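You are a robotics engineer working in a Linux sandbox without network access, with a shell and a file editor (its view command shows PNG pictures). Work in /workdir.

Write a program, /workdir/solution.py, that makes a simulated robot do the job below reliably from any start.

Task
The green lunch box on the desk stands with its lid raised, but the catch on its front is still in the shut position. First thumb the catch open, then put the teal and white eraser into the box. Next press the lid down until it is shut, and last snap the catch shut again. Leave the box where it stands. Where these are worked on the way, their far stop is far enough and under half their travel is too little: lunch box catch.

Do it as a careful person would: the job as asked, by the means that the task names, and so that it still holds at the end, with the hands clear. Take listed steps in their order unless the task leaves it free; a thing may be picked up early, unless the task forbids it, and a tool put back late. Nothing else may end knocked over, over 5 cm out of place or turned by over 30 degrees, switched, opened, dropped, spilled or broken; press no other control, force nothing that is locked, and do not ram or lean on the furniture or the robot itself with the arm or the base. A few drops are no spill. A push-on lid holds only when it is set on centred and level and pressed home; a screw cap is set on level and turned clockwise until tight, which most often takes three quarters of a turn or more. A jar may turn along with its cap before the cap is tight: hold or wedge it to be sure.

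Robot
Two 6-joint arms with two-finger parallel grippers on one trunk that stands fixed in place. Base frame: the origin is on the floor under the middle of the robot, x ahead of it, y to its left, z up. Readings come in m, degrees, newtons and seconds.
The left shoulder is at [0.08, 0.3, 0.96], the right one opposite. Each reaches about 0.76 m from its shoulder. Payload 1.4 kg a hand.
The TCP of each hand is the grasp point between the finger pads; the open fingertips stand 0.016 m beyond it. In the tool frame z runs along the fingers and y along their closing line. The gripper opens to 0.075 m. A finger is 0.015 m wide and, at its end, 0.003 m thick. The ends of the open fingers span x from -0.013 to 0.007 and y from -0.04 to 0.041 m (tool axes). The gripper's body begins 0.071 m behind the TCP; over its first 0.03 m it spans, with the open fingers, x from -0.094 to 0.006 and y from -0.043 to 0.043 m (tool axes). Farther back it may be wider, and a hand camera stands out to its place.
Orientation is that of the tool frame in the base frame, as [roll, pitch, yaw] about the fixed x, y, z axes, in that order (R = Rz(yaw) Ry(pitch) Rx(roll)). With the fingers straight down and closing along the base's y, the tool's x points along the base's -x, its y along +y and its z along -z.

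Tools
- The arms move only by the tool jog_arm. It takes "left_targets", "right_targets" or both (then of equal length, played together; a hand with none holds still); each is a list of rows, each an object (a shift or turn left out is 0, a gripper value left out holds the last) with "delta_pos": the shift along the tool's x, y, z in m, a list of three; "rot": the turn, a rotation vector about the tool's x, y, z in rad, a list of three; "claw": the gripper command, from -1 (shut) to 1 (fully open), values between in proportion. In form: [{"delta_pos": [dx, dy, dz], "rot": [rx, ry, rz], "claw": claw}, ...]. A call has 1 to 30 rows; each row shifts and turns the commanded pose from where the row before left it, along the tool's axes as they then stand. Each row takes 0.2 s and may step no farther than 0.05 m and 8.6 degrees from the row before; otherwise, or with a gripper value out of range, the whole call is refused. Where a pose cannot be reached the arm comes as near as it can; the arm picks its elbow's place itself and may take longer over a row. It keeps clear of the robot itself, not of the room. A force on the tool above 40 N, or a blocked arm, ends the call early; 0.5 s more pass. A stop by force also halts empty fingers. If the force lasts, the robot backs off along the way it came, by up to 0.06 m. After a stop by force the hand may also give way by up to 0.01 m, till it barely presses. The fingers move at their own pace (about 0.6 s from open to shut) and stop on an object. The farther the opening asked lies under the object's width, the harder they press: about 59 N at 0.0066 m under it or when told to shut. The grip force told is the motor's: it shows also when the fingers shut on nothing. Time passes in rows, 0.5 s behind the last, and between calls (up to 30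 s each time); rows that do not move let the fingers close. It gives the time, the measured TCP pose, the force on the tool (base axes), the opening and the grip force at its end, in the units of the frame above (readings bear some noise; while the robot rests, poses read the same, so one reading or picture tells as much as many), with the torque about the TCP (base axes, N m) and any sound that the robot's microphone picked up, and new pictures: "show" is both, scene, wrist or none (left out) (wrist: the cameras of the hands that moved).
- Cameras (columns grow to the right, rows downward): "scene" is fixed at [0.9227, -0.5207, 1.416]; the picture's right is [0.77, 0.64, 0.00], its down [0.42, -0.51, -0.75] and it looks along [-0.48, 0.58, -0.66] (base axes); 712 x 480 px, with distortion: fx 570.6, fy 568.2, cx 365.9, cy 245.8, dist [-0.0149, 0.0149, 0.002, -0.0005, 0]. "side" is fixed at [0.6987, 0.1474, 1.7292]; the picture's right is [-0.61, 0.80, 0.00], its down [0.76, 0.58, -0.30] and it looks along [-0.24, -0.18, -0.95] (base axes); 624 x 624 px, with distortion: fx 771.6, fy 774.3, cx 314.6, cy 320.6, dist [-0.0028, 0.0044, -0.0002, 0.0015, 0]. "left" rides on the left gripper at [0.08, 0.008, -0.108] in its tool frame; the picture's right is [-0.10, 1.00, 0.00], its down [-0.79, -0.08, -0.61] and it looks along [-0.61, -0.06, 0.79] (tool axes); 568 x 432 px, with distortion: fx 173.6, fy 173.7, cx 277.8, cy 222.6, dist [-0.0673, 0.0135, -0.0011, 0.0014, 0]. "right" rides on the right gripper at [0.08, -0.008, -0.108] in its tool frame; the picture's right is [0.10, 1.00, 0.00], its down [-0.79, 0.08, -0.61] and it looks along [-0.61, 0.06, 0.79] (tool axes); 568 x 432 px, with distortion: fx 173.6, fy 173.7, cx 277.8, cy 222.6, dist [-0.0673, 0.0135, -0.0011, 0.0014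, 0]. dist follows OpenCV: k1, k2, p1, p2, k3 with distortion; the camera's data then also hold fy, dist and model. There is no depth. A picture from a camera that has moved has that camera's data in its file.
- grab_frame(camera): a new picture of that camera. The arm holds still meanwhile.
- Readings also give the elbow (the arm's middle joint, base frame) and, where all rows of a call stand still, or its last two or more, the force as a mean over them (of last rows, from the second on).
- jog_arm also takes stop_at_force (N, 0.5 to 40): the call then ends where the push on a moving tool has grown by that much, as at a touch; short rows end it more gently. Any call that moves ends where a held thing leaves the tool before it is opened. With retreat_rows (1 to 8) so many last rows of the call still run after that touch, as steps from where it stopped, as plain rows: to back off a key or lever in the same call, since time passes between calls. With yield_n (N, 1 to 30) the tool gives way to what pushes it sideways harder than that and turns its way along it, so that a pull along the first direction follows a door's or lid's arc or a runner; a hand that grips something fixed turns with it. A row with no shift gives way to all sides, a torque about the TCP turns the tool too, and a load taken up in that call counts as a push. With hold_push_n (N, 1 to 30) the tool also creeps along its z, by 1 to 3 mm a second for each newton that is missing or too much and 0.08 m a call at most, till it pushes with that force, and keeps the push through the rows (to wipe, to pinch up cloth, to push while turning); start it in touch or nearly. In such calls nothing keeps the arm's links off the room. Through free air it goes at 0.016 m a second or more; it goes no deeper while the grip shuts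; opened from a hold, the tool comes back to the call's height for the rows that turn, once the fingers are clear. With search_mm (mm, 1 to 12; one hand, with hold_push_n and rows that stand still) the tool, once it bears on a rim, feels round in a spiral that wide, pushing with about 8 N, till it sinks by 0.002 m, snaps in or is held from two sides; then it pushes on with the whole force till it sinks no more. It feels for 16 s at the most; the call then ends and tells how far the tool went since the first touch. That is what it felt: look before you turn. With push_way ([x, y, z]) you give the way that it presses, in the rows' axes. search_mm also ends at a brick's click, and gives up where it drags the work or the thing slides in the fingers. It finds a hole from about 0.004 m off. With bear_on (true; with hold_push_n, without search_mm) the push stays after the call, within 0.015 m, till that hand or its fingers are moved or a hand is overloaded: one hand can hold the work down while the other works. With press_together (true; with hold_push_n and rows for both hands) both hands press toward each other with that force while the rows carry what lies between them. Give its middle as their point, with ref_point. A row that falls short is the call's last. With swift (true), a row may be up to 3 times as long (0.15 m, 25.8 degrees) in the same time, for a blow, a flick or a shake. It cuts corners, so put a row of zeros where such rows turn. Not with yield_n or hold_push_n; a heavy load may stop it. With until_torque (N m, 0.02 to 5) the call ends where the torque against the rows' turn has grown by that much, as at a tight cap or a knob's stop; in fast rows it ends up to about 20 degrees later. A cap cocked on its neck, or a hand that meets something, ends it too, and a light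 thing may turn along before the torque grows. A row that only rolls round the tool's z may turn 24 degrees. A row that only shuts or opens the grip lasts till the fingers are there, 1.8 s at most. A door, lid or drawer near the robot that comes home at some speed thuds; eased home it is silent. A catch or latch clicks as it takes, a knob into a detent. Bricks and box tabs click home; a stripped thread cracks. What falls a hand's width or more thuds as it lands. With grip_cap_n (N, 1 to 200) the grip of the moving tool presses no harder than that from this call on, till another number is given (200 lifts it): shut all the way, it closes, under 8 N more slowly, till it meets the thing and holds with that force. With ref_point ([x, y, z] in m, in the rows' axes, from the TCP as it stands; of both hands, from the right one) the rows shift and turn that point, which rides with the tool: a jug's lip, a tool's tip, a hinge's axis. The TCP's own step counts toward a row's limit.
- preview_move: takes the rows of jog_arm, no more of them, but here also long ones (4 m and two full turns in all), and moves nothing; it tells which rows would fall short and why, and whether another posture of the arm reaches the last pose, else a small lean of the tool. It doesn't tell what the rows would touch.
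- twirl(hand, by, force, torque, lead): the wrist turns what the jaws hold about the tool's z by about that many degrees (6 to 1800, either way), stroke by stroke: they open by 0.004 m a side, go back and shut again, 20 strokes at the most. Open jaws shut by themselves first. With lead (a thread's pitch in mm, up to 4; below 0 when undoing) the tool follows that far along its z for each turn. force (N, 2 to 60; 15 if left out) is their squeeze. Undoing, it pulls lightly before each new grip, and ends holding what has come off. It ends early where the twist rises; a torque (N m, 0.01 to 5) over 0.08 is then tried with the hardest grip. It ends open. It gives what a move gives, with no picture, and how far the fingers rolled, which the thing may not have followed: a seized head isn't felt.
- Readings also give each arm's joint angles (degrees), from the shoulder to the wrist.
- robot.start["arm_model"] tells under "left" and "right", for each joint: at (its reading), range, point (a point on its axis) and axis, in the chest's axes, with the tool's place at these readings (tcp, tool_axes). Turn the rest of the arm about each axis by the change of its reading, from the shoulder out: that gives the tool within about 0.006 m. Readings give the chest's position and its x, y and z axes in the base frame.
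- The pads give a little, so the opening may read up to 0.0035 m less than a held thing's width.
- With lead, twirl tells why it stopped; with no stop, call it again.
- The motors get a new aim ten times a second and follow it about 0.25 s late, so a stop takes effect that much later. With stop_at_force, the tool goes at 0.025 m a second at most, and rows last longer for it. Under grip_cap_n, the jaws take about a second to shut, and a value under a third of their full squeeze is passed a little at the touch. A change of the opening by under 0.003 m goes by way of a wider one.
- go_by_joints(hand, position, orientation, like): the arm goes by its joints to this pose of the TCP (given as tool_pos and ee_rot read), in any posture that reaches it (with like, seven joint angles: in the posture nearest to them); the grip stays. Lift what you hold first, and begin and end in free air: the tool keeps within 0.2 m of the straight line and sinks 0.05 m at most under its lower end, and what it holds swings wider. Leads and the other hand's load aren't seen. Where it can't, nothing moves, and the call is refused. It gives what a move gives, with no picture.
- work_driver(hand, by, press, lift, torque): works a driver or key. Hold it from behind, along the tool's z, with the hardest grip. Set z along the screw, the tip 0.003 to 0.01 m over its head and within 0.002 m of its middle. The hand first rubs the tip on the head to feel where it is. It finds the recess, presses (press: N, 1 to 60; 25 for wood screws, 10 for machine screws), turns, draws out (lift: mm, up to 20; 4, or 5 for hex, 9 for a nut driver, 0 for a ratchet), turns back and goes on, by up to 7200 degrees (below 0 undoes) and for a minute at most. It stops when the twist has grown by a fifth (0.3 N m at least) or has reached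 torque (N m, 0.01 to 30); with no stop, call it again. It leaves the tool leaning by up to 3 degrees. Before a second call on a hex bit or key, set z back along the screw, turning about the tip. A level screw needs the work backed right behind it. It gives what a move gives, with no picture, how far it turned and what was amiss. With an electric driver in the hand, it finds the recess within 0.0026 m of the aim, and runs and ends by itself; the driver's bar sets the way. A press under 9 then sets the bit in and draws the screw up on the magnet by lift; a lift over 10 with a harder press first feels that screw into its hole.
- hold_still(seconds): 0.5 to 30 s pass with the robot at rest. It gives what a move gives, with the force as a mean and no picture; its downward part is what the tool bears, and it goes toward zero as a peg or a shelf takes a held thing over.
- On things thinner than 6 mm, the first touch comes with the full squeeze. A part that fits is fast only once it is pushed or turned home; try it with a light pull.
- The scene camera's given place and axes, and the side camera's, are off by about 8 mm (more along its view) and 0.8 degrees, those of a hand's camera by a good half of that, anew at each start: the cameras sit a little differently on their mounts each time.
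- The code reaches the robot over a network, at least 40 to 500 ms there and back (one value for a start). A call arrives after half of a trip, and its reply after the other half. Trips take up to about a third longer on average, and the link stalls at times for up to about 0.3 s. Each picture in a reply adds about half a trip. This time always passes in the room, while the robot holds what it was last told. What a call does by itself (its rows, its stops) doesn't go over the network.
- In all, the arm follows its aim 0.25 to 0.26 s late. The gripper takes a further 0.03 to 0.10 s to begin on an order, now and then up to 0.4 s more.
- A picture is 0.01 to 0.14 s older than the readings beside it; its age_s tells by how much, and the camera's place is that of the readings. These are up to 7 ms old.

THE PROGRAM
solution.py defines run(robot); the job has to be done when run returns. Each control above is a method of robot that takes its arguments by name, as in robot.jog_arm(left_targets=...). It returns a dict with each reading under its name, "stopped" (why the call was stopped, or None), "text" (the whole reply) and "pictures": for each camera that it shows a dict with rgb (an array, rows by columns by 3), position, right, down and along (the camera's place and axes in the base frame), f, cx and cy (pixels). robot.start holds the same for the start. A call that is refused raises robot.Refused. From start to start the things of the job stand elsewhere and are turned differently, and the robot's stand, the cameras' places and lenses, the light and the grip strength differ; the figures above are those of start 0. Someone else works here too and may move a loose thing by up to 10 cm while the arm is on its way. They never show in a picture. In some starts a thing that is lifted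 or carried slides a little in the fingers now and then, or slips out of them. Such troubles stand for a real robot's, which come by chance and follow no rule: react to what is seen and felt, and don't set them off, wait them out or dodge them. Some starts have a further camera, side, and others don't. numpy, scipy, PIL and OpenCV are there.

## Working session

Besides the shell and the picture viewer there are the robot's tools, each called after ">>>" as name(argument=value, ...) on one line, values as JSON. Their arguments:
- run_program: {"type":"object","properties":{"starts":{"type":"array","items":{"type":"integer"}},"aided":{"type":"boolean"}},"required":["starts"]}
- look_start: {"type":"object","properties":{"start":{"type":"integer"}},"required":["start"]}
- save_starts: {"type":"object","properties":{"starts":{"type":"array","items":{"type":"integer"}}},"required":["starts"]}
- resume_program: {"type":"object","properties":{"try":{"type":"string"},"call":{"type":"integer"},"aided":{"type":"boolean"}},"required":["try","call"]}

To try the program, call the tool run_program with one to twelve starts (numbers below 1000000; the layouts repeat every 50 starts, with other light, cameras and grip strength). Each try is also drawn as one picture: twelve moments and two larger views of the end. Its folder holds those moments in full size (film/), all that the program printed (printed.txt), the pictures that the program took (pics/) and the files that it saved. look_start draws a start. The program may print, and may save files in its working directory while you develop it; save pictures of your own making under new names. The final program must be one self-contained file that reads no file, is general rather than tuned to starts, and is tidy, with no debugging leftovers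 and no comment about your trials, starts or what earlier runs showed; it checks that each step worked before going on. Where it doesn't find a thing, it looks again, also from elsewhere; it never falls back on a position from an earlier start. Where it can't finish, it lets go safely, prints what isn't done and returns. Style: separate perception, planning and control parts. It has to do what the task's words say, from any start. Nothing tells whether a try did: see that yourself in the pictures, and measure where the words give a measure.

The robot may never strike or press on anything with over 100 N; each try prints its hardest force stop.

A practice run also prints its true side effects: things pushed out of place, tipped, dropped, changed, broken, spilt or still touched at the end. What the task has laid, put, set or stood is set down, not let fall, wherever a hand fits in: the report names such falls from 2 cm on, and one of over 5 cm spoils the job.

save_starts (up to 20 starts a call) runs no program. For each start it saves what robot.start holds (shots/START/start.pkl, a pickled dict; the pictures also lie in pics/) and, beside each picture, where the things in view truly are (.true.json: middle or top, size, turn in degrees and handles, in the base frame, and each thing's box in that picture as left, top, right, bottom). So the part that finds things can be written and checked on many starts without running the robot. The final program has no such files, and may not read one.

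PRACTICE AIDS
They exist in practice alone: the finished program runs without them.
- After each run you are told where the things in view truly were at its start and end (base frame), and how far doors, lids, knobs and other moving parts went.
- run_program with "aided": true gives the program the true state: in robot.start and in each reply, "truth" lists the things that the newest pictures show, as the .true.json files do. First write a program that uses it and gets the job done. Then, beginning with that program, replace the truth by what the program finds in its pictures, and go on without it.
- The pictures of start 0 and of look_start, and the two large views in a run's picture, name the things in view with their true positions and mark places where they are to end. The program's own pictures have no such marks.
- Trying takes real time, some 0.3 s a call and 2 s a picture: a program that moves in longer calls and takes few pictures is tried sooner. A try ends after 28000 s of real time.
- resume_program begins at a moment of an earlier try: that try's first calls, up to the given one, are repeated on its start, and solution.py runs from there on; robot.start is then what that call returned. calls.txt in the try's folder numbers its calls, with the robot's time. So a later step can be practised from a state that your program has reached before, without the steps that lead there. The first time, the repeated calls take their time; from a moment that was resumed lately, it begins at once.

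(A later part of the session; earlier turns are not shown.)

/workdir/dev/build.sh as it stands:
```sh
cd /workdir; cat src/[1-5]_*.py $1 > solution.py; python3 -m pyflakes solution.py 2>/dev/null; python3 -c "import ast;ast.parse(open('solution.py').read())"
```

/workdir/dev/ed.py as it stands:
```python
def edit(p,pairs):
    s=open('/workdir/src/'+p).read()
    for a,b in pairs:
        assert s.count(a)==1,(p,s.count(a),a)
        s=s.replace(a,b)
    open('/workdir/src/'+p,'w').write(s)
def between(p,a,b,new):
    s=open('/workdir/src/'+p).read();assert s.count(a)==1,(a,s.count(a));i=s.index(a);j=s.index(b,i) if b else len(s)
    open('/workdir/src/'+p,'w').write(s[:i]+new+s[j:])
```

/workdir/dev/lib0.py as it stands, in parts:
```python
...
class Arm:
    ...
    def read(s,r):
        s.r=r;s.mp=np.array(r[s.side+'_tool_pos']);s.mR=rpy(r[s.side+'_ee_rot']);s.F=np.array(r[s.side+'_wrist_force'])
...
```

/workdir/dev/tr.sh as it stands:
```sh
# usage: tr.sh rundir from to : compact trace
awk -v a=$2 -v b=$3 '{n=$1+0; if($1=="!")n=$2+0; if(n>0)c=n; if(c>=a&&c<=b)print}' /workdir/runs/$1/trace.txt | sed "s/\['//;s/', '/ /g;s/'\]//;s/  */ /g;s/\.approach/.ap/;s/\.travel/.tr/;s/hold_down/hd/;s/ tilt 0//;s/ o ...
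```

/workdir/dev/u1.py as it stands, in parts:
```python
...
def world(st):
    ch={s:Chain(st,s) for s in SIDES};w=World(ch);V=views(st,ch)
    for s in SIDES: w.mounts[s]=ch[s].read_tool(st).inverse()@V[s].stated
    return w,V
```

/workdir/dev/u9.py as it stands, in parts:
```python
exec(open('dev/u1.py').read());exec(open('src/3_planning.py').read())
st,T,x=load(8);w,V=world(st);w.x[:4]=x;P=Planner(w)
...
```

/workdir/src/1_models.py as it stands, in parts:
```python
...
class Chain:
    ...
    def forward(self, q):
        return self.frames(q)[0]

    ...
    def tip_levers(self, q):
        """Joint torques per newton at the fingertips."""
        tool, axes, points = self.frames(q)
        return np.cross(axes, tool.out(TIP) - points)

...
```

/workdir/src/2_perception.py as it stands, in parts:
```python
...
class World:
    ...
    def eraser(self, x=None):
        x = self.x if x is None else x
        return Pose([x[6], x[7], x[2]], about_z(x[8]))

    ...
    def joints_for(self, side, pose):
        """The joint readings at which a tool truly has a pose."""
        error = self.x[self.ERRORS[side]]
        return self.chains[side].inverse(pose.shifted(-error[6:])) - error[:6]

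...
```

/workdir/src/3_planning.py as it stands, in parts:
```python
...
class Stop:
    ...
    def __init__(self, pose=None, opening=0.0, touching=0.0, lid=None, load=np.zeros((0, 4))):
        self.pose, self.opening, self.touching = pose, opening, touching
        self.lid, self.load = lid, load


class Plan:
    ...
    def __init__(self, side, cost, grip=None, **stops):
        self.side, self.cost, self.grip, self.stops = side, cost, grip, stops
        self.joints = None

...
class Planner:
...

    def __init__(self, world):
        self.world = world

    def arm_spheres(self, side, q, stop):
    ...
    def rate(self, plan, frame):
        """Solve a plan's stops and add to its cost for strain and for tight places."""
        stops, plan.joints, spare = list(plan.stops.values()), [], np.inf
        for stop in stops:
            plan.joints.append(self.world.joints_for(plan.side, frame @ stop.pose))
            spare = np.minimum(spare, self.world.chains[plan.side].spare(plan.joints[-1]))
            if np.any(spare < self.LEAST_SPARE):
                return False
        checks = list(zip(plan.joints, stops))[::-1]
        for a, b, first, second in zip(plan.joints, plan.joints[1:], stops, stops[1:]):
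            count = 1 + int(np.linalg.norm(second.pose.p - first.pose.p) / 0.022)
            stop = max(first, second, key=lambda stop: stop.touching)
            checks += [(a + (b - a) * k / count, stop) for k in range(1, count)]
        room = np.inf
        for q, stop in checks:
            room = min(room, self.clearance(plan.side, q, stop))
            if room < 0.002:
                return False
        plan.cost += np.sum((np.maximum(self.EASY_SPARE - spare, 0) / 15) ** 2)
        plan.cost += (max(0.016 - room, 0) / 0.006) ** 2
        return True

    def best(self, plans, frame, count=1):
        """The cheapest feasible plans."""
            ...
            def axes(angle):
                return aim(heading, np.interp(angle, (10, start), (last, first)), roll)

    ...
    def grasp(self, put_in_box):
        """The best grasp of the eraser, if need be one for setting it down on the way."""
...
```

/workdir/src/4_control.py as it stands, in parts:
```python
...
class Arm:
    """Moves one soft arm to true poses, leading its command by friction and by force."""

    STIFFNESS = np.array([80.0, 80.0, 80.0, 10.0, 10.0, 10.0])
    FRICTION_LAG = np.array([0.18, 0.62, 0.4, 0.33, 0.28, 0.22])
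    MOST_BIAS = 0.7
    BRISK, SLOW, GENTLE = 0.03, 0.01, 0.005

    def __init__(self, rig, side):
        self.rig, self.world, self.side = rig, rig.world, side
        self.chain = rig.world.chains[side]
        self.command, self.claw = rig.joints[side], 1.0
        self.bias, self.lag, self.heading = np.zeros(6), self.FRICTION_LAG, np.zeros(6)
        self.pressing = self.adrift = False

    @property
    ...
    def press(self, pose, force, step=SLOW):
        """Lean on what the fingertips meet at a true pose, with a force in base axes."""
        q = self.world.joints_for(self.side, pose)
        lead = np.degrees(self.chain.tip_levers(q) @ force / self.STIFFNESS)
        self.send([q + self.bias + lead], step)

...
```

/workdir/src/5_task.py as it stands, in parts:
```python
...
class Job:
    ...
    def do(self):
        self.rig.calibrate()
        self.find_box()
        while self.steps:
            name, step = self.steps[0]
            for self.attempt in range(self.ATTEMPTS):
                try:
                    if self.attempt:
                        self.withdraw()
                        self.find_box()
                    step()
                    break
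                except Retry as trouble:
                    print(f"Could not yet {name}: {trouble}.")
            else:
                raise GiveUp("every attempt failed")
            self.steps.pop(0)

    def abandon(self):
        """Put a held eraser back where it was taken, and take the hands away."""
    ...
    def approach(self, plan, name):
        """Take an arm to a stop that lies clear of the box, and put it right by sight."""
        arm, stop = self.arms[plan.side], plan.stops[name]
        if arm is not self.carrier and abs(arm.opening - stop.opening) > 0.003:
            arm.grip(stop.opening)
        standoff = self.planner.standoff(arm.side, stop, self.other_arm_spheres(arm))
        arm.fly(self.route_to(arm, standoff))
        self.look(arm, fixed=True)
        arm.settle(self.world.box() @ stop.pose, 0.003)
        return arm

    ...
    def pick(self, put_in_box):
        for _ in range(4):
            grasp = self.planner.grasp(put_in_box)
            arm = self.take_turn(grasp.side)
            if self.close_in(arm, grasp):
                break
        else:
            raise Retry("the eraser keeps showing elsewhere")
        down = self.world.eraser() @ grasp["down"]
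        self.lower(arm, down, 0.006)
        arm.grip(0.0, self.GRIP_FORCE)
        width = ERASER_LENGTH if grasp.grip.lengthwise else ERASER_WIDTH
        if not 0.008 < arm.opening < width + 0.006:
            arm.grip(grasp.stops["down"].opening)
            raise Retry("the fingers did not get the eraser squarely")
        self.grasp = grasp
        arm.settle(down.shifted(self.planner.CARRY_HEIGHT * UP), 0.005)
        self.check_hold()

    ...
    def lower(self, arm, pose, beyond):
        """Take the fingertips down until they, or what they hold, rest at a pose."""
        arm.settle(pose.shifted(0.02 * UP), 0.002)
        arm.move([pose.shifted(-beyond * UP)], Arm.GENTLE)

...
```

```bash
cd /workdir; python3 - <<'E'
exec(open('dev/ed.py').read())
edit('4_control.py',[('''        """Lean on what the fingertips meet at a true pose, with a force in base axes."""
        q = self.world.joints_for(self.side, pose)
        lead = np.degrees(self.chain.tip_levers(q) @ force / self.STIFFNESS)
''','''        """Lean on what the fingertips meet at a true pose, with up to a force in base axes.

        The command's lead is bounded, or the robot would take the arm for blocked.
        """
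        q = self.world.joints_for(self.side, pose)
        lead = np.degrees(self.chain.tip_levers(q) @ force / self.STIFFNESS)
        gap = self.chain.forward(q).gap(self.chain.forward(q + lead))
        lead /= max(1.0, *np.divide(gap, self.MOST_LEAD))
'''),('''    MOST_BIAS = 0.7
''','''    MOST_BIAS = 0.7
    MOST_LEAD = (0.08, 14.0)
''')])
edit('3_planning.py',[('''    def __init__(self, world):
        self.world = world
''','''    def __init__(self, world):
        self.world, self.tried = world, []
'''),('''        """Solve a plan's stops and add to its cost for strain and for tight places."""''','''        """Solve a plan's stops; add to its cost for strain, tight places and earlier failure."""'''),
('''        plan.cost += (max(0.016 - room, 0) / 0.006) ** 2
''','''        plan.cost += (max(0.016 - room, 0) / 0.006) ** 2
        plan.cost += sum(np.abs(plan.joints[-1] - other.joints[-1]).max() < 6
                         for other in self.tried if other.side == plan.side)
''')])
edit('5_task.py',[('''            self.steps.pop(0)
''','''            self.steps.pop(0)
            self.planner.tried.clear()
'''),('''        arm, stop = self.arms[plan.side], plan.stops[name]
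''','''        arm, stop = self.arms[plan.side], plan.stops[name]
        self.planner.tried.append(plan)
'''),('''        down = self.world.eraser() @ grasp["down"]
        self.lower(arm, down, 0.006)
''','''        self.planner.tried.append(grasp)
        down = self.world.eraser() @ grasp["down"]
        self.lower(arm, down, 0.006)
''')])
E
cat dev/mock.py
```

```text
# kinematic mock: usage mock.py first last [retry]
import sys,glob,pickle,time,traceback
exec(''.join(open(f).read() for f in sorted(glob.glob('/workdir/src/[1-5]_*.py'))))
np.set_printoptions(precision=1,suppress=True,linewidth=200)
ST=pickle.load(open('/workdir/shots/0/start.pkl','rb'))
def caller():
    f=sys._getframe(2);n=[]
    while f:
        if isinstance(f.f_locals.get('self'),Job) and f.f_code.co_name not in('do',): n.append(f.f_code.co_name)
        f=f.f_back
    return '.'.join(n[::-1])
import os;NEAR=os.environ.get('NEAR')
class Rob: start=ST
S={}
def follow(self,path,step):
    job=S['job'];c=caller();st=job.state_of(self);other=job.other_arm_spheres(self);qs=q0=self.q
    for g in path:
        for q in np.linspace(q0,g,2+int(np.abs(g-q0).max()/2)):
            sp=job.planner.arm_spheres(self.side,q,st);r=separation(sp,other)
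            if r<S['arm'][0]: S['arm']=(r,c)
            S['minx']=min(S['minx'],(job.planner.beam_clearance(self.side,q)/2+.002,c[-25:]+str(np.round(self.world.box().into(self.world.tool(self.side,q).out(TIP))*1000))))
            if step==Arm.BRISK:
                r=job.planner.clearance(self.side,q,st)
                if r<S['box'][0]: S['box']=(r,c)
        q0=g
    if path: self.rig.joints[self.side]=path[-1]+S['rng'].normal(0,.1,6)
    if job.carrier is not self: self.rig.reading[self.side+'_opening']=(self.claw+1)/2*FULL_OPENING
    if 'lower_lid' in c and step==Arm.GENTLE: self.world.x[4]=50 if self.world.lid>55 else 0
    if S['retry'] and S['rng'].random()<S['retry']*(8 if job.carrier is self else 1) and 'withdraw' not in c and S['n']<3:
        S['n']+=1;S['log'].append('R:'+c.split('.')[0][:6]+'.'+c.split('.')[-1])
        if job.carrier is self:
            p=self.world.tool(self.side,qs+(self.q-qs)*S['rng'].random()).out(TIP);self.rig.reading[self.side+'_opening']=0
            l=self.world.box().into(p)
            if self.world.in_box(p) or abs(l[1])>.13 or l[0]<-.1: self.world.x[6:8]=p[:2]
            else: self.world.x[6:8]=self.world.box().out([l[0],.13*np.sign(l[1]),0])[:2]
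            self.world.x[8]+=S['rng'].normal(0,30);S['log'].append(f'slip{np.round(self.world.box().into(self.world.eraser().p)[:2]*1000)}')
        raise Retry('injected')
    return np.zeros(6)
Arm.follow=follow
def press(self,pose,force,step=0):
    if caller()=='open_catch' and force[2]!=-1.5:
        self.rig.joints[self.side]=self.world.joints_for(self.side,pose.shifted(-.02*self.world.box().R[:,0]));self.world.x[5]=80
        if S['rng'].random()<.8: self.world.x[4]=105
Arm.press=press
def ease(self):
    self.pressing=False
    if caller()=='shut_catch': self.world.x[5]=0
Arm.ease=ease
def grip(self,opening,force=200):
    self.set_opening(opening);job=S['job']
    if force<100: opening=.021
    if caller().endswith('set_down'):
        t=self.tool;self.world.x[6:8]=self.tip[:2];self.world.x[8]=np.degrees(np.arctan2(t.R[1,1],t.R[0,1]))+90*(not job.grasp.grip.lengthwise)
        S['log'].append(f'put:{self.side[0]}{job.grasp.grip.tilt}'+'L'*int(job.grasp.grip.lengthwise))
    self.rig.reading[self.side+'_opening']=opening
Arm.grip=grip
Rig.calibrate=lambda s:None;Job.find_box=lambda s:None;Job.look=lambda s,*a,**k:None;Job.find_eraser=lambda s:None;Job.spot_eraser=lambda s,*a:True
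_bp=Planner.best_pair
def bp(self,*a):
    r=_bp(self,*a);z=list(r[1].stops.values())[-1].pose.R[:,2];S['log'].append(f'{r[1].side[0]}t{np.degrees(np.arccos(-z[2])):.0f}a{np.degrees(np.arctan2(z[1],z[0])):.0f}');return r
Planner.best_pair=bp
def one(seed,retry):
    rng=np.random.default_rng(seed);job=Job(Rob);job.rig.reading=dict(ST);w=job.world
    while True:
        w.x[:4]=rng.uniform(.445,.665),rng.uniform(-.22,-.04),.76,rng.uniform(-16,16);w.x[4:6]=75,0
        if np.hypot(w.x[0]-.06,w.x[1]-.3)<.735: break
    while True:
        w.x[6:9]=rng.uniform(.4,.68),w.x[1]+rng.uniform(.1,.4),rng.uniform(0,360)
        l=w.box().into(w.eraser().out(cuboid((-.031,-.011,0),(.031,.011,0))))
        if np.all((l[:,1]>.125)|(l[:,0]<-.105)): break
    if NEAR: w.x[0]=rng.uniform(.435,.475);w.x[6]=max(w.x[6],.4);w.x[7]=max(w.x[7],w.x[1]+.19)
    S.update(job=job,rng=rng,arm=(9,''),box=(9,''),minx=(9,''),log=[],retry=retry,n=0);o=f'{seed} b{w.x[0]:.3f},{w.x[1]:.3f},{w.x[3]:.0f} e{w.x[6]:.3f},{w.x[7]:.3f},{w.x[8]%180:.0f}';t=time.time()
    g=globals();g['print']=lambda *a:S['log'].append(a[0][13:]) if 'injected' not in a[0] else None
    try: job.do();r='ok'
    except GiveUp as e: r=f'FAIL {job.steps[0][0]}: {e}'
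    except Exception: r='CRASH'+traceback.format_exc()[-600:]
    del g['print']
    print(o,r,f"arm{S['arm'][0]*1000:.0f}",S['arm'][1] if S['arm'][0]<.012 else '',f"box{S['box'][0]*1000:.0f}",S['box'][1] if S['box'][0]<.006 else '',f"x{S['minx'][0]*1000:.0f}",S['minx'][1] if S['minx'][0]<.004 else '',*S['log'],f'{time.time()-t:.0f}s',flush=True)
if __name__=='__main__':
    for seed in eval(sys.argv[1]): one(seed,float(sys.argv[2]) if len(sys.argv)>2 else 0)
```

```bash
cd /workdir; sed -i 's/^Rig.calibrate=lambda s:None;/Rig.call=lambda s,*a,**k:None;Rig.calibrate=lambda s:None;/' dev/mock.py; (timeout 560 python3 dev/mock.py 'range(200,214)' 0.03 > dev/mk0.txt 2>&1 &  timeout 560 python3 dev/mock.py 'range(220,234)' 0.03 > dev/mk1.txt 2>&1; wait); cat dev/mk0.txt dev/mk1.txt | awk '{print $4}' | sort | uniq -c; grep -hv " ok " dev/mk0.txt dev/mk1.txt | cut -c1-400; grep -h " ok " dev/mk0.txt dev/mk1.txt | grep -E "arm[0-9] |arm-|box[0-5] |box-| x[0-3] | x-" | cut -c1-220; sh dev/build.sh dev/dbg.py
```

```text
     28 ok
```

>>> run_program(starts=[100,114,115,116,117,118,119,122,123,125], aided=true)

```text
start 100: the program ran to its end; ended at 300 s after 158 calls; force stops 0; side effects: none; picture: runs/023_start100/film.png
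truly, at the start (base frame, m): lunch box catch middle [0.582, -0.099, 0.807], turned to 0.0 degrees (shut 0.0, open 80.0); eraser middle [0.593, 0.167, 0.766], turned 87.0 degrees; lunch box middle [0.659, -0.086, 0.781], turned -80.0 degrees; lunch box lid middle [0.732, -0.073, 0.881], turned to 75.0 degrees (shut 0.0, open 105.0); coin middle [0.75, 0.25, 0.761], turned -90.0 degrees; tumbler middle [0.78, -0.27, 0.806], turned -90.0 degrees; sponge middle [0.77, -0.51, 0.778]; rear wheel middle [0.808, 0.41, 0.766], turned to 0.0 degrees (shut 0.0, open 360.0); toy car middle [0.815, 0.39, 0.773], turned -70.0 degrees; front wheel middle [0.822, 0.37, 0.766], turned to 0.0 degrees (shut 0.0, open 360.0)
truly, at the end (base frame, m): lunch box catch middle [0.581, -0.099, 0.807], turned to 0.0 degrees (shut 0.0, open 80.0); lunch box middle [0.659, -0.086, 0.781], turned -80.0 degrees; lunch box lid middle [0.656, -0.087, 0.827], turned to -0.0 degrees (shut 0.0, open 105.0)
truly, parts that move: lunch box catch turns from 0 (shut) to 80 (open) degrees: 0 at the start, 0 to 80 on the way, 0 at the end; lunch box lid turns from 0 (shut) to 105 (open) degrees: 75 at the start, -0 to 105 on the way, -0 at the end; rear wheel turns from 0 (shut) to 360 (open) degrees: 0 at the start, 0 to 0 on the way, 0 at the end; front wheel turns from 0 (shut) to 360 (open) degrees: 0 at the start, 0 to 0 on the way, 0 at the end; radio volume knob turns from 0 (shut) to 270 (open) degrees: 0 at the start, 0 to 0 on the way, 0 at the end; right hutch drawer slides from 0 (shut) to 150 (open) mm: 0 at the start, 0 to 0 on the way, 0 at the end
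Done: the eraser is in the lunch box, and lid and catch are shut.
sounds ['109click', '142click'] calls 158 real 687

start 114: the program ran to its end; ended at 292 s after 153 calls; force stops 0; side effects: none; picture: runs/023_start114/film.png
truly, at the start (base frame, m): lunch box catch middle [0.428, -0.101, 0.807], turned to 0.0 degrees (shut 0.0, open 80.0); eraser middle [0.588, 0.122, 0.766], turned 113.0 degrees; lunch box middle [0.504, -0.084, 0.781], turned -78.0 degrees; lunch box lid middle [0.576, -0.068, 0.881], turned to 75.0 degrees (shut 0.0, open 105.0); toy car middle [0.66, 0.39, 0.773], turned -70.0 degrees; rear wheel middle [0.653, 0.41, 0.766], turned to 0.0 degrees (shut 0.0, open 360.0); front wheel middle [0.667, 0.37, 0.766], turned to 0.0 degrees (shut 0.0, open 360.0); coin middle [0.7, 0.25, 0.761], turned -90.0 degrees; tumbler middle [0.73, -0.27, 0.806], turned -90.0 degrees; letter block middle [0.77, 0.35, 0.777], turned -102.0 degrees; sponge middle [0.72, -0.51, 0.778]; pencil middle [0.72, 0.09, 0.764], turned -8.0 degrees; coin middle [0.78, 0.25, 0.761], turned -90.0 degrees; coin middle [0.79, 0.195, 0.761], turned -90.0 degrees; notebook middle [0.735, -0.05, 0.766], turned -86.0 degrees; water bottle middle [0.83, -0.37, 0.866], turned -90.0 degrees
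truly, at the end (base frame, m): lunch box catch middle [0.426, -0.102, 0.807], turned to 0.0 degrees (shut 0.0, open 80.0); lunch box middle [0.503, -0.085, 0.781], turned -78.0 degrees; lunch box lid middle [0.5, -0.086, 0.827], turned to -0.0 degrees (shut 0.0, open 105.0); rear wheel middle [0.653, 0.41, 0.766], turned to 0.0 degrees (shut 0.0, open 360.0); toy car middle [0.66, 0.39, 0.773], turned -70.0 degrees; front wheel middle [0.667, 0.37, 0.766], turned to 0.0 degrees (shut 0.0, open 360.0); coin middle [0.7, 0.25, 0.761], turned -90.0 degrees; tumbler middle [0.73, -0.27, 0.806], turned -90.0 degrees; sponge middle [0.72, -0.51, 0.778]
truly, parts that move: lunch box catch turns from 0 (shut) to 80 (open) degrees: 0 at the start, 0 to 80 on the way, 0 at the end; lunch box lid turns from 0 (shut) to 105 (open) degrees: 75 at the start, -0 to 105 on the way, -0 at the end; rear wheel turns from 0 (shut) to 360 (open) degrees: 0 at the start, 0 to 0 on the way, 0 at the end; front wheel turns from 0 (shut) to 360 (open) degrees: 0 at the start, 0 to 0 on the way, 0 at the end
Done: the eraser is in the lunch box, and lid and catch are shut.
sounds ['102click', '137click'] calls 153 real 701

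start 115: the program ran to its end; ended at 340 s after 151 calls; force stops 0; side effects: none; picture: runs/023_start115/film.png
truly, at the start (base frame, m): lunch box catch middle [0.448, -0.145, 0.807], turned to 0.0 degrees (shut 0.0, open 80.0); eraser middle [0.658, 0.154, 0.766], turned -133.0 degrees; lunch box middle [0.526, -0.14, 0.781], turned -87.0 degrees; lunch box lid middle [0.6, -0.136, 0.881], turned to 75.0 degrees (shut 0.0, open 105.0); toy car middle [0.691, 0.39, 0.773], turned -70.0 degrees; rear wheel middle [0.684, 0.41, 0.766], turned to 0.0 degrees (shut 0.0, open 360.0); front wheel middle [0.698, 0.37, 0.766], turned to 0.0 degrees (shut 0.0, open 360.0); coin middle [0.75, 0.25, 0.761], turned -90.0 degrees; tumbler middle [0.78, -0.27, 0.806], turned -90.0 degrees; letter block middle [0.801, 0.35, 0.777], turned -102.0 degrees; pencil middle [0.751, 0.09, 0.764], turned -8.0 degrees; sponge middle [0.77, -0.51, 0.778]
truly, at the end (base frame, m): lunch box catch middle [0.448, -0.145, 0.807], turned to 0.0 degrees (shut 0.0, open 80.0); lunch box middle [0.526, -0.141, 0.781], turned -87.0 degrees; lunch box lid middle [0.524, -0.141, 0.827], turned to -0.0 degrees (shut 0.0, open 105.0); rear wheel middle [0.684, 0.41, 0.766], turned to 0.0 degrees (shut 0.0, open 360.0); toy car middle [0.691, 0.39, 0.773], turned -70.0 degrees; front wheel middle [0.698, 0.37, 0.766], turned to 0.0 degrees (shut 0.0, open 360.0)
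truly, parts that move: lunch box catch turns from 0 (shut) to 80 (open) degrees: 0 at the start, 0 to 80 on the way, 0 at the end; lunch box lid turns from 0 (shut) to 105 (open) degrees: 75 at the start, -0 to 105 on the way, -0 at the end; rear wheel turns from 0 (shut) to 360 (open) degrees: 0 at the start, 0 to 0 on the way, 0 at the end; front wheel turns from 0 (shut) to 360 (open) degrees: 0 at the start, 0 to 0 on the way, 0 at the end
Done: the eraser is in the lunch box, and lid and catch are shut.
sounds ['102click', '135click'] calls 151 real 759

start 116: the program ran to its end; ended at 275 s after 155 calls; force stops 0; side effects: none; picture: runs/023_start116/film.png
truly, at the start (base frame, m): lunch box catch middle [0.465, -0.104, 0.807], turned to 0.0 degrees (shut 0.0, open 80.0); eraser middle [0.668, 0.051, 0.766], turned 57.0 degrees; lunch box middle [0.542, -0.12, 0.781], turned -102.0 degrees; lunch box lid middle [0.614, -0.135, 0.881], turned to 75.0 degrees (shut 0.0, open 105.0); rear wheel middle [0.743, 0.369, 0.766], turned to 0.0 degrees (shut 0.0, open 360.0); toy car middle [0.75, 0.349, 0.773], turned -70.0 degrees; coin middle [0.75, 0.25, 0.761], turned -90.0 degrees; front wheel middle [0.757, 0.329, 0.766], turned to 0.0 degrees (shut 0.0, open 360.0); tumbler middle [0.78, -0.27, 0.806], turned -90.0 degrees; sponge middle [0.77, -0.51, 0.778]
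truly, at the end (base frame, m): lunch box catch middle [0.466, -0.104, 0.807], turned to 0.0 degrees (shut 0.0, open 80.0); lunch box middle [0.542, -0.12, 0.781], turned -102.0 degrees; lunch box lid middle [0.539, -0.12, 0.827], turned to -0.0 degrees (shut 0.0, open 105.0); rear wheel middle [0.743, 0.369, 0.766], turned to 0.0 degrees (shut 0.0, open 360.0); toy car middle [0.75, 0.349, 0.773], turned -70.0 degrees
truly, parts that move: lunch box catch turns from 0 (shut) to 80 (open) degrees: 0 at the start, 0 to 80 on the way, 0 at the end; lunch box lid turns from 0 (shut) to 105 (open) degrees: 75 at the start, -0 to 105 on the way, -0 at the end; rear wheel turns from 0 (shut) to 360 (open) degrees: 0 at the start, 0 to 0 on the way, 0 at the end; front wheel turns from 0 (shut) to 360 (open) degrees: 0 at the start, 0 to 0 on the way, 0 at the end
Done: the eraser is in the lunch box, and lid and catch are shut.
sounds ['105click', '139click'] calls 155 real 628

start 117: the program ran to its end; ended at 337 s after 175 calls; force stops 0; side effects: none; picture: runs/023_start117/film.png
truly, at the start (base frame, m): lunch box catch middle [0.456, -0.19, 0.807], turned to 0.0 degrees (shut 0.0, open 80.0); eraser middle [0.577, 0.029, 0.766], turned -115.0 degrees; lunch box middle [0.533, -0.203, 0.781], turned -100.0 degrees; lunch box lid middle [0.606, -0.216, 0.881], turned to 75.0 degrees (shut 0.0, open 105.0); tumbler middle [0.73, -0.32, 0.806], turned -90.0 degrees; coin middle [0.7, 0.2, 0.761], turned -90.0 degrees; rear wheel middle [0.739, 0.36, 0.766], turned to 0.0 degrees (shut 0.0, open 360.0); toy car middle [0.746, 0.34, 0.773], turned -70.0 degrees; front wheel middle [0.753, 0.32, 0.766], turned to 0.0 degrees (shut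 0.0, open 360.0); coin middle [0.78, 0.2, 0.761], turned -90.0 degrees; sponge middle [0.72, -0.56, 0.778]; coin middle [0.79, 0.145, 0.761], turned -90.0 degrees
truly, at the end (base frame, m): lunch box catch middle [0.456, -0.189, 0.807], turned to 0.0 degrees (shut 0.0, open 80.0); lunch box middle [0.533, -0.203, 0.781], turned -100.0 degrees; lunch box lid middle [0.531, -0.202, 0.827], turned to -0.0 degrees (shut 0.0, open 105.0); tumbler middle [0.73, -0.32, 0.806], turned -90.0 degrees; coin middle [0.7, 0.2, 0.761], turned -90.0 degrees; rear wheel middle [0.739, 0.36, 0.766], turned to 0.0 degrees (shut 0.0, open 360.0)
truly, parts that move: lunch box catch turns from 0 (shut) to 80 (open) degrees: 0 at the start, 0 to 80 on the way, 0 at the end; lunch box lid turns from 0 (shut) to 105 (open) degrees: 75 at the start, -0 to 105 on the way, -0 at the end; rear wheel turns from 0 (shut) to 360 (open) degrees: 0 at the start, 0 to 0 on the way, 0 at the end; front wheel turns from 0 (shut) to 360 (open) degrees: 0 at the start, 0 to 0 on the way, 0 at the end
Could not yet put the eraser into the box: stopped in row 9 (right hand): the held thing left the tool; the commanded pose is now the measured one.
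Could not yet put the eraser into the box: stopped in row 1 (right hand): the held thing left the tool; the commanded pose is now the measured one.
Done: the eraser is in the lunch box, and lid and catch are shut.
sounds ['126click', '159click'] calls 175 real 770

start 118: the program ran to its end; ended at 326 s after 155 calls; force stops 0; side effects: none; picture: runs/023_start118/film.png
truly, at the start (base frame, m): lunch box catch middle [0.486, -0.041, 0.807], turned to 0.0 degrees (shut 0.0, open 80.0); eraser middle [0.633, 0.186, 0.766], turned -77.0 degrees; lunch box middle [0.564, -0.043, 0.781], turned -92.0 degrees; lunch box lid middle [0.638, -0.045, 0.881], turned to 75.0 degrees (shut 0.0, open 105.0); coin middle [0.7, 0.3, 0.761], turned -90.0 degrees; tumbler middle [0.73, -0.22, 0.806], turned -90.0 degrees; sponge middle [0.72, -0.46, 0.778]; coin middle [0.78, 0.3, 0.761], turned -90.0 degrees; toy car middle [0.767, 0.44, 0.773], turned -70.0 degrees; front wheel middle [0.774, 0.42, 0.766], turned to 0.0 degrees (shut 0.0, open 360.0); rear wheel middle [0.76, 0.46, 0.766], turned to 0.0 degrees (shut 0.0, open 360.0); coin middle [0.79, 0.245, 0.761], turned -90.0 degrees; water bottle middle [0.83, -0.32, 0.866], turned -90.0 degrees; lid middle [0.83, -0.32, 0.97], turned -90.0 degrees
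truly, at the end (base frame, m): lunch box catch middle [0.485, -0.041, 0.807], turned to 0.0 degrees (shut 0.0, open 80.0); lunch box middle [0.563, -0.043, 0.781], turned -92.0 degrees; lunch box lid middle [0.56, -0.043, 0.827], turned to -0.0 degrees (shut 0.0, open 105.0); coin middle [0.7, 0.3, 0.761], turned -90.0 degrees; sponge middle [0.72, -0.46, 0.778]; tumbler middle [0.73, -0.22, 0.806], turned -90.0 degrees
truly, parts that move: lunch box catch turns from 0 (shut) to 80 (open) degrees: 0 at the start, 0 to 80 on the way, 0 at the end; lunch box lid turns from 0 (shut) to 105 (open) degrees: 75 at the start, -0 to 105 on the way, -0 at the end; front wheel turns from 0 (shut) to 360 (open) degrees: 0 at the start, 0 to 0 on the way, 0 at the end; rear wheel turns from 0 (shut) to 360 (open) degrees: 0 at the start, 0 to 0 on the way, 0 at the end; right hutch drawer slides from 0 (shut) to 150 (open) mm: 0 at the start, 0 to 0 on the way, 0 at the end; radio volume knob turns from 0 (shut) to 270 (open) degrees: 0 at the start, 0 to 0 on the way, 0 at the end
Done: the eraser is in the lunch box, and lid and catch are shut.
sounds ['103click', '139click'] calls 155 real 753

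start 119: the program ran to its end; ended at 321 s after 153 calls; force stops 0; side effects: none; picture: runs/023_start119/film.png
truly, at the start (base frame, m): lunch box catch middle [0.425, -0.1, 0.807], turned to 0.0 degrees (shut 0.0, open 80.0); eraser middle [0.454, 0.123, 0.766], turned -116.0 degrees; lunch box middle [0.502, -0.085, 0.781], turned -79.0 degrees; lunch box lid middle [0.574, -0.071, 0.881], turned to 75.0 degrees (shut 0.0, open 105.0); coin middle [0.65, 0.25, 0.761], turned -90.0 degrees; tumbler middle [0.68, -0.27, 0.806], turned -90.0 degrees; toy car middle [0.688, 0.39, 0.773], turned -70.0 degrees; rear wheel middle [0.681, 0.41, 0.766], turned to 0.0 degrees (shut 0.0, open 360.0); front wheel middle [0.695, 0.37, 0.766], turned to 0.0 degrees (shut 0.0, open 360.0); coin middle [0.73, 0.25, 0.761], turned -90.0 degrees; sponge middle [0.67, -0.51, 0.778]; coin middle [0.74, 0.195, 0.761], turned -90.0 degrees; water bottle middle [0.78, -0.37, 0.866], turned -90.0 degrees; pencil middle [0.748, 0.09, 0.764], turned -8.0 degrees; pen pot middle [0.82, -0.25, 0.809], turned -90.0 degrees
truly, at the end (base frame, m): lunch box catch middle [0.427, -0.102, 0.807], turned to 0.0 degrees (shut 0.0, open 80.0); lunch box middle [0.504, -0.087, 0.781], turned -79.0 degrees; lunch box lid middle [0.501, -0.088, 0.827], turned to -0.0 degrees (shut 0.0, open 105.0); coin middle [0.65, 0.25, 0.761], turned -90.0 degrees; tumbler middle [0.68, -0.27, 0.806], turned -90.0 degrees; toy car middle [0.688, 0.39, 0.773], turned -70.0 degrees; front wheel middle [0.695, 0.37, 0.766], turned to 0.0 degrees (shut 0.0, open 360.0); sponge middle [0.67, -0.51, 0.778]; coin middle [0.73, 0.25, 0.761], turned -90.0 degrees; lid middle [0.78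, -0.37, 0.97], turned -90.0 degrees
truly, parts that move: lunch box catch turns from 0 (shut) to 80 (open) degrees: 0 at the start, 0 to 80 on the way, 0 at the end; lunch box lid turns from 0 (shut) to 105 (open) degrees: 75 at the start, -0 to 105 on the way, -0 at the end; rear wheel turns from 0 (shut) to 360 (open) degrees: 0 at the start, 0 to 0 on the way, 0 at the end; front wheel turns from 0 (shut) to 360 (open) degrees: 0 at the start, 0 to 0 on the way, 0 at the end
Done: the eraser is in the lunch box, and lid and catch are shut.
sounds ['105click', '137click'] calls 153 real 688

start 122: the program ran to its end; ended at 325 s after 150 calls; force stops 0; side effects: none; picture: runs/023_start122/film.png
truly, at the start (base frame, m): lunch box catch middle [0.429, -0.09, 0.807], turned to 0.0 degrees (shut 0.0, open 80.0); eraser middle [0.465, 0.241, 0.766], turned -163.0 degrees; lunch box middle [0.507, -0.091, 0.781], turned -91.0 degrees; lunch box lid middle [0.581, -0.092, 0.881], turned to 75.0 degrees (shut 0.0, open 105.0); toy car middle [0.677, 0.39, 0.773], turned -70.0 degrees; rear wheel middle [0.67, 0.41, 0.766], turned to 0.0 degrees (shut 0.0, open 360.0); front wheel middle [0.684, 0.37, 0.766], turned to 0.0 degrees (shut 0.0, open 360.0); coin middle [0.7, 0.25, 0.761], turned -90.0 degrees; tumbler middle [0.73, -0.27, 0.806], turned -90.0 degrees; sponge middle [0.72, -0.51, 0.778]; coin middle [0.78, 0.25, 0.761], turned -90.0 degrees; letter block middle [0.787, 0.35, 0.777], turned -102.0 degrees; pencil middle [0.737, 0.09, 0.764], turned -8.0 degrees; coin middle [0.79, 0.195, 0.761], turned -90.0 degrees; water bottle middle [0.83, -0.37, 0.866], turned -90.0 degrees; lid middle [0.83, -0.37, 0.97], turned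 -90.0 degrees
truly, at the end (base frame, m): lunch box catch middle [0.429, -0.091, 0.807], turned to 0.0 degrees (shut 0.0, open 80.0); lunch box middle [0.507, -0.092, 0.781], turned -91.0 degrees; lunch box lid middle [0.504, -0.092, 0.827], turned to -0.0 degrees (shut 0.0, open 105.0); rear wheel middle [0.67, 0.41, 0.766], turned to 0.0 degrees (shut 0.0, open 360.0); toy car middle [0.677, 0.39, 0.773], turned -70.0 degrees; front wheel middle [0.684, 0.37, 0.766], turned to 0.0 degrees (shut 0.0, open 360.0); coin middle [0.7, 0.25, 0.761], turned -90.0 degrees; tumbler middle [0.73, -0.27, 0.806], turned -90.0 degrees; sponge middle [0.72, -0.51, 0.778]
truly, parts that move: lunch box catch turns from 0 (shut) to 80 (open) degrees: 0 at the start, 0 to 80 on the way, 0 at the end; lunch box lid turns from 0 (shut) to 105 (open) degrees: 75 at the start, -0 to 105 on the way, -0 at the end; rear wheel turns from 0 (shut) to 360 (open) degrees: 0 at the start, 0 to 0 on the way, 0 at the end; front wheel turns from 0 (shut) to 360 (open) degrees: 0 at the start, 0 to 0 on the way, 0 at the end
Done: the eraser is in the lunch box, and lid and catch are shut.
sounds ['101click', '134click'] calls 150 real 697

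start 123: the program ran to its end; ended at 337 s after 157 calls; force stops 0; side effects: none; picture: runs/023_start123/film.png
truly, at the start (base frame, m): lunch box catch middle [0.515, -0.062, 0.807], turned to 0.0 degrees (shut 0.0, open 80.0); eraser middle [0.466, 0.234, 0.766], turned 146.0 degrees; lunch box middle [0.593, -0.056, 0.781], turned -86.0 degrees; lunch box lid middle [0.667, -0.05, 0.881], turned to 75.0 degrees (shut 0.0, open 105.0); coin middle [0.7, 0.3, 0.761], turned -90.0 degrees; tumbler middle [0.73, -0.22, 0.806], turned -90.0 degrees; sponge middle [0.72, -0.46, 0.778]; toy car middle [0.754, 0.44, 0.773], turned -70.0 degrees; coin middle [0.78, 0.3, 0.761], turned -90.0 degrees; front wheel middle [0.761, 0.42, 0.766], turned to 0.0 degrees (shut 0.0, open 360.0); rear wheel middle [0.747, 0.46, 0.766], turned to 0.0 degrees (shut 0.0, open 360.0); coin middle [0.79, 0.245, 0.761], turned -90.0 degrees; water bottle middle [0.83, -0.32, 0.866], turned -90.0 degrees; lid middle [0.83, -0.32, 0.97], turned -90.0 degrees
truly, at the end (base frame, m): lunch box catch middle [0.514, -0.062, 0.807], turned to 0.0 degrees (shut 0.0, open 80.0); lunch box middle [0.592, -0.056, 0.781], turned -86.0 degrees; lunch box lid middle [0.59, -0.057, 0.827], turned to -0.0 degrees (shut 0.0, open 105.0); coin middle [0.7, 0.3, 0.761], turned -90.0 degrees; sponge middle [0.72, -0.46, 0.778]; tumbler middle [0.73, -0.22, 0.806], turned -90.0 degrees
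truly, parts that move: lunch box catch turns from 0 (shut) to 80 (open) degrees: 0 at the start, 0 to 80 on the way, 0 at the end; lunch box lid turns from 0 (shut) to 105 (open) degrees: 75 at the start, -0 to 105 on the way, -0 at the end; front wheel turns from 0 (shut) to 360 (open) degrees: 0 at the start, 0 to 0 on the way, 0 at the end; rear wheel turns from 0 (shut) to 360 (open) degrees: 0 at the start, 0 to 0 on the way, 0 at the end; radio volume knob turns from 0 (shut) to 270 (open) degrees: 0 at the start, 0 to 0 on the way, 0 at the end; right hutch drawer slides from 0 (shut) to 150 (open) mm: 0 at the start, 0 to 0 on the way, 0 at the end; radio tuning knob turns from 0 (shut) to 270 (open) degrees: 0 at the start, 0 to 0 on the way, 0 at the end
Done: the eraser is in the lunch box, and lid and catch are shut.
sounds ['106click', '140click'] calls 157 real 787

start 125: the program ran to its end; ended at 352 s after 158 calls; force stops 0; side effects: none; picture: runs/023_start125/film.png
truly, at the start (base frame, m): lunch box catch middle [0.44, -0.215, 0.807], turned to 0.0 degrees (shut 0.0, open 80.0); eraser middle [0.598, 0.049, 0.766], turned 152.0 degrees; lunch box middle [0.518, -0.205, 0.781], turned -83.0 degrees; lunch box lid middle [0.591, -0.196, 0.881], turned to 75.0 degrees (shut 0.0, open 105.0); rear wheel middle [0.693, 0.331, 0.766], turned to 0.0 degrees (shut 0.0, open 360.0); toy car middle [0.7, 0.311, 0.773], turned -70.0 degrees; front wheel middle [0.707, 0.291, 0.766], turned to 0.0 degrees (shut 0.0, open 360.0); tumbler middle [0.73, -0.32, 0.806], turned -90.0 degrees; coin middle [0.7, 0.2, 0.761], turned -90.0 degrees; coin middle [0.78, 0.2, 0.761], turned -90.0 degrees; sponge middle [0.72, -0.56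, 0.778]; notebook middle [0.775, -0.129, 0.766], turned -86.0 degrees; letter block middle [0.81, 0.271, 0.777], turned -102.0 degrees; coin middle [0.79, 0.145, 0.761], turned -90.0 degrees; baseball cap middle [0.791, 0.458, 0.811], turned -65.0 degrees
truly, at the end (base frame, m): lunch box catch middle [0.441, -0.215, 0.807], turned to 0.0 degrees (shut 0.0, open 80.0); lunch box middle [0.518, -0.206, 0.781], turned -83.0 degrees; lunch box lid middle [0.516, -0.206, 0.827], turned to -0.0 degrees (shut 0.0, open 105.0); rear wheel middle [0.693, 0.331, 0.766], turned to 0.0 degrees (shut 0.0, open 360.0); toy car middle [0.7, 0.311, 0.773], turned -70.0 degrees; front wheel middle [0.707, 0.291, 0.766], turned to 0.0 degrees (shut 0.0, open 360.0); tumbler middle [0.73, -0.32, 0.806], turned -90.0 degrees; coin middle [0.7, 0.2, 0.761], turned -90.0 degrees
truly, parts that move: lunch box catch turns from 0 (shut) to 80 (open) degrees: 0 at the start, 0 to 80 on the way, 0 at the end; lunch box lid turns from 0 (shut) to 105 (open) degrees: 75 at the start, -0 to 105 on the way, -0 at the end; rear wheel turns from 0 (shut) to 360 (open) degrees: 0 at the start, 0 to 0 on the way, 0 at the end; front wheel turns from 0 (shut) to 360 (open) degrees: 0 at the start, 0 to 0 on the way, 0 at the end
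Done: the eraser is in the lunch box, and lid and catch are shut.
sounds ['108click', '142click'] calls 158 real 712
```

```bash
cd /workdir; sh dev/tr.sh 023_start117 48 98 | cut -c1-150; python3 dev/scan.py 023_start100 023_start114 023_start115 023_start116 023_start118 023_start119 023_start122 023_start123 023_start125 | sed -E 's/[0-9]+ (si|sc|ri|le)[56];? ?//g;s/[0-9]+ BOXFAIL (le|ri)0.0 .0;? ?//g;s/[0-9]+ catch7[67].80; //'
```

```text
 49 BOX[6] True le8 ri8/48 sc9 si7 [3 1 8] [-2 3 1] 541,-211,-10 L103.3 C80 | 533,-203,-10 L105.0 C80.0
 49 ERASER[7] True le:0.46 ri:0.36 sc:0.23 si:0.46 si8/19 at 586,20,247 ([0.577, 0.029, 0.766], -115.0, 0)
50 108s r se.pick.close_in.tr (4,238,82 a56 t35 r-0) F [0 0 0] op 55
 52 BOX[8] True ri10/39 [-4 -4 3] 541,-211,-10 L103.3 C80 | 533,-203,-10 L105.0 C80.0
 52 ERASER[9] True ri:0.44 ri9/22 at 586,28,246 ([0.577, 0.029, 0.766], -115.0, 0)
53 116s r se.pick.close_in (-1,243,32 a56 t34 r0) F [ 1 1 -1] op 55
 54 BOX[10] False ri0/13 [0 0 0] 542,-211,-10 L103.3 C80 | 533,-203,-10 L105.0 C80.0
 54 BOX[11] False ri0/13 [0 0 0] 542,-211,-10 L103.3 C80 | 533,-203,-10 L105.0 C80.0
 54 ERASER[12] True ri:0.41 ri8/24 at 589,32,244 ([0.577, 0.029, 0.766], -115.0, 0)
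55 121s r se.pick.lower (5,251,25 a54 t35 r-0) F [ 0 0 -1] op 55
56 122s r se.pick.lower (2,247,19 a54 t35 r1) F [-1 -1 2] op 55
57 123s r se.pick.lower (3,250,27 a54 t35 r0) F [0 0 0] op 55
58 124s r se.pick.lower (3,248,22 a54 t35 r0) F [ 0 -1 1] op 55
59 126s r se.pick.lower (4,251,10 a54 t35 r-0) F [ 2 3 -5] op 55
 ! 61 {'stopped': 'stopped in row 9 (right hand): the held thing left the tool; the commanded pose is now the measured one stopped in row 9 (right han
>>> Could not yet put the eraser into the box: stopped in row 9 (right hand): the held thing left the tool; the commanded pose is now the measured one
 ! 62 {'stopped': 'stopped in row 1 (right hand): the held thing left the tool; the commanded pose is now the measured one stopped in row 1 (right han
>>> Could not yet put the eraser into the box: stopped in row 1 (right hand): the held thing left the tool; the commanded pose is now the measured one
63 138s r withdraw.park (-177,-184,157 a15 t11 r-1) F [0 0 0]
 69 BOX[13] True sc9 si7 le8 ri7/55 [-6 -1 -1] [2 1 0] 541,-211,-10 L103.3 C80 | 533,-203,-10 L105.0 C80.0
 73 BOX[14] True le8 ri7/54 sc8 si7 [ 0 0 -1] [0 0 0] 541,-211,-10 L103.3 C80 | 533,-203,-10 L105.0 C80.0
 73 ERASER[15] True le:0.46 ri:0.39 sc:0.24 si:0.51 si8/19 at 634,46,237 ([0.625, 0.055, 0.766], -122.0, 180)
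74 168s r se.pick.close_in.tr (47,271,80 a56 t45 r0) F [-1 -1 0] op 50
 76 BOX[16] False ri0/0 [0 0 0] 541,-211,-10 L103.3 C80 | 533,-203,-10 L105.0 C80.0
 76 BOX[17] False ri0/0 [0 0 0] 541,-211,-10 L103.3 C80 | 533,-203,-10 L105.0 C80.0
 76 ERASER[18] True ri:0.53 ri8/21 at 639,61,240 ([0.625, 0.055, 0.766], -122.0, 180)
77 177s r se.pick.close_in.tr (48,285,74 a57 t49 r0) F [0 0 1] op 51
 79 BOX[19] False ri0/0 [0 0 0] 541,-210,-10 L103.3 C80 | 533,-203,-10 L105.0 C80.0
 79 BOX[20] False ri0/0 [0 0 0] 541,-210,-10 L103.3 C80 | 533,-203,-10 L105.0 C80.0
 79 ERASER[21] True ri:0.55 ri8/23 at 641,63,240 ([0.625, 0.055, 0.766], -122.0, 180)
80 185s r se.pick.close_in (50,287,33 a57 t50 r-0) F [ 1 2 -2] op 51
 81 BOX[22] False ri0/0 [0 0 0] 542,-210,-10 L103.3 C80 | 533,-203,-10 L105.0 C80.0
 81 BOX[23] False ri0/0 [0 0 0] 542,-210,-10 L103.3 C80 | 533,-203,-10 L105.0 C80.0
 81 ERASER[24] True ri:0.23 ri6/23 at 643,65,244 ([0.625, 0.055, 0.766], -122.0, 180)
82 189s r se.pick.lower (51,293,25 a61 t50 r0) F [0 0 0] op 51
83 191s r se.pick.lower (55,295,9 a61 t51 r-0) F [ 2 2 -3] op 51
85 197s r se.pick (54,291,76 a61 t51 r-0) F [-1 -1 0] op 22
86 198s r se.pick (50,292,64 a61 t50 r0) F [0 0 0] op 22
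87 202s r se.ap (-13,-1,82 a21 t40 r-0) F [0 0 1] op 21
 91 BOX[25] True ri8 sc8 si6 [ 2 -2 -2] 542,-210,-10 L103.5 C80 | 533,-203,-10 L105.0 C80.0
92 207s r se.ap (4,1,75 a20 t40 r-0) F [ 1 0 -1] op 21
93 208s r se.ap (-3,-1,69 a21 t39 r0) F [-1 0 2] op 21
94 209s r se.ap (-1,0,72 a21 t40 r0) F [-1 -1 2] op 21
95 211s r se.set_down.lower (-0,0,33 a21 t40 r0) F [ 3 1 -4] op 21
96 212s r se.set_down.lower (-0,-0,31 a21 t40 r0) F [ 2 1 -3] op 21
97 214s r se.set_down.lower (0,0,9 a21 t40 r0) F [ 2 1 -3] op 21
023_start100 28 jump9; 38r oc(-59,4,51) F[-5, -1, -1]; 
023_start114 74l set_down(-2,3,58) F[-2, 2, 5]; 
023_start115 25 jump8; 
023_start116 52 ERASER[9] True le:0./29
023_start118 14 jump9; 44 catch75/80; 
023_start119 
023_start122 60l lower(-38,335,4) F[3, 0, -6]
023_start123 25 jump9; 57 ERASER[11] False le9/45 at; 64l lower(-84,354,4) F[3, -1, -5]; 
023_start125 14 jump8; 34r oc(-93,-2,38) F[3, 0, -8]; 35r oc(-93,-2,38) F[2, 0, -7]; 39 catch69/80; 54 ERASER[11] False le9 at; 64l lower(98,310,4) F[4, -2, -6]; 
```

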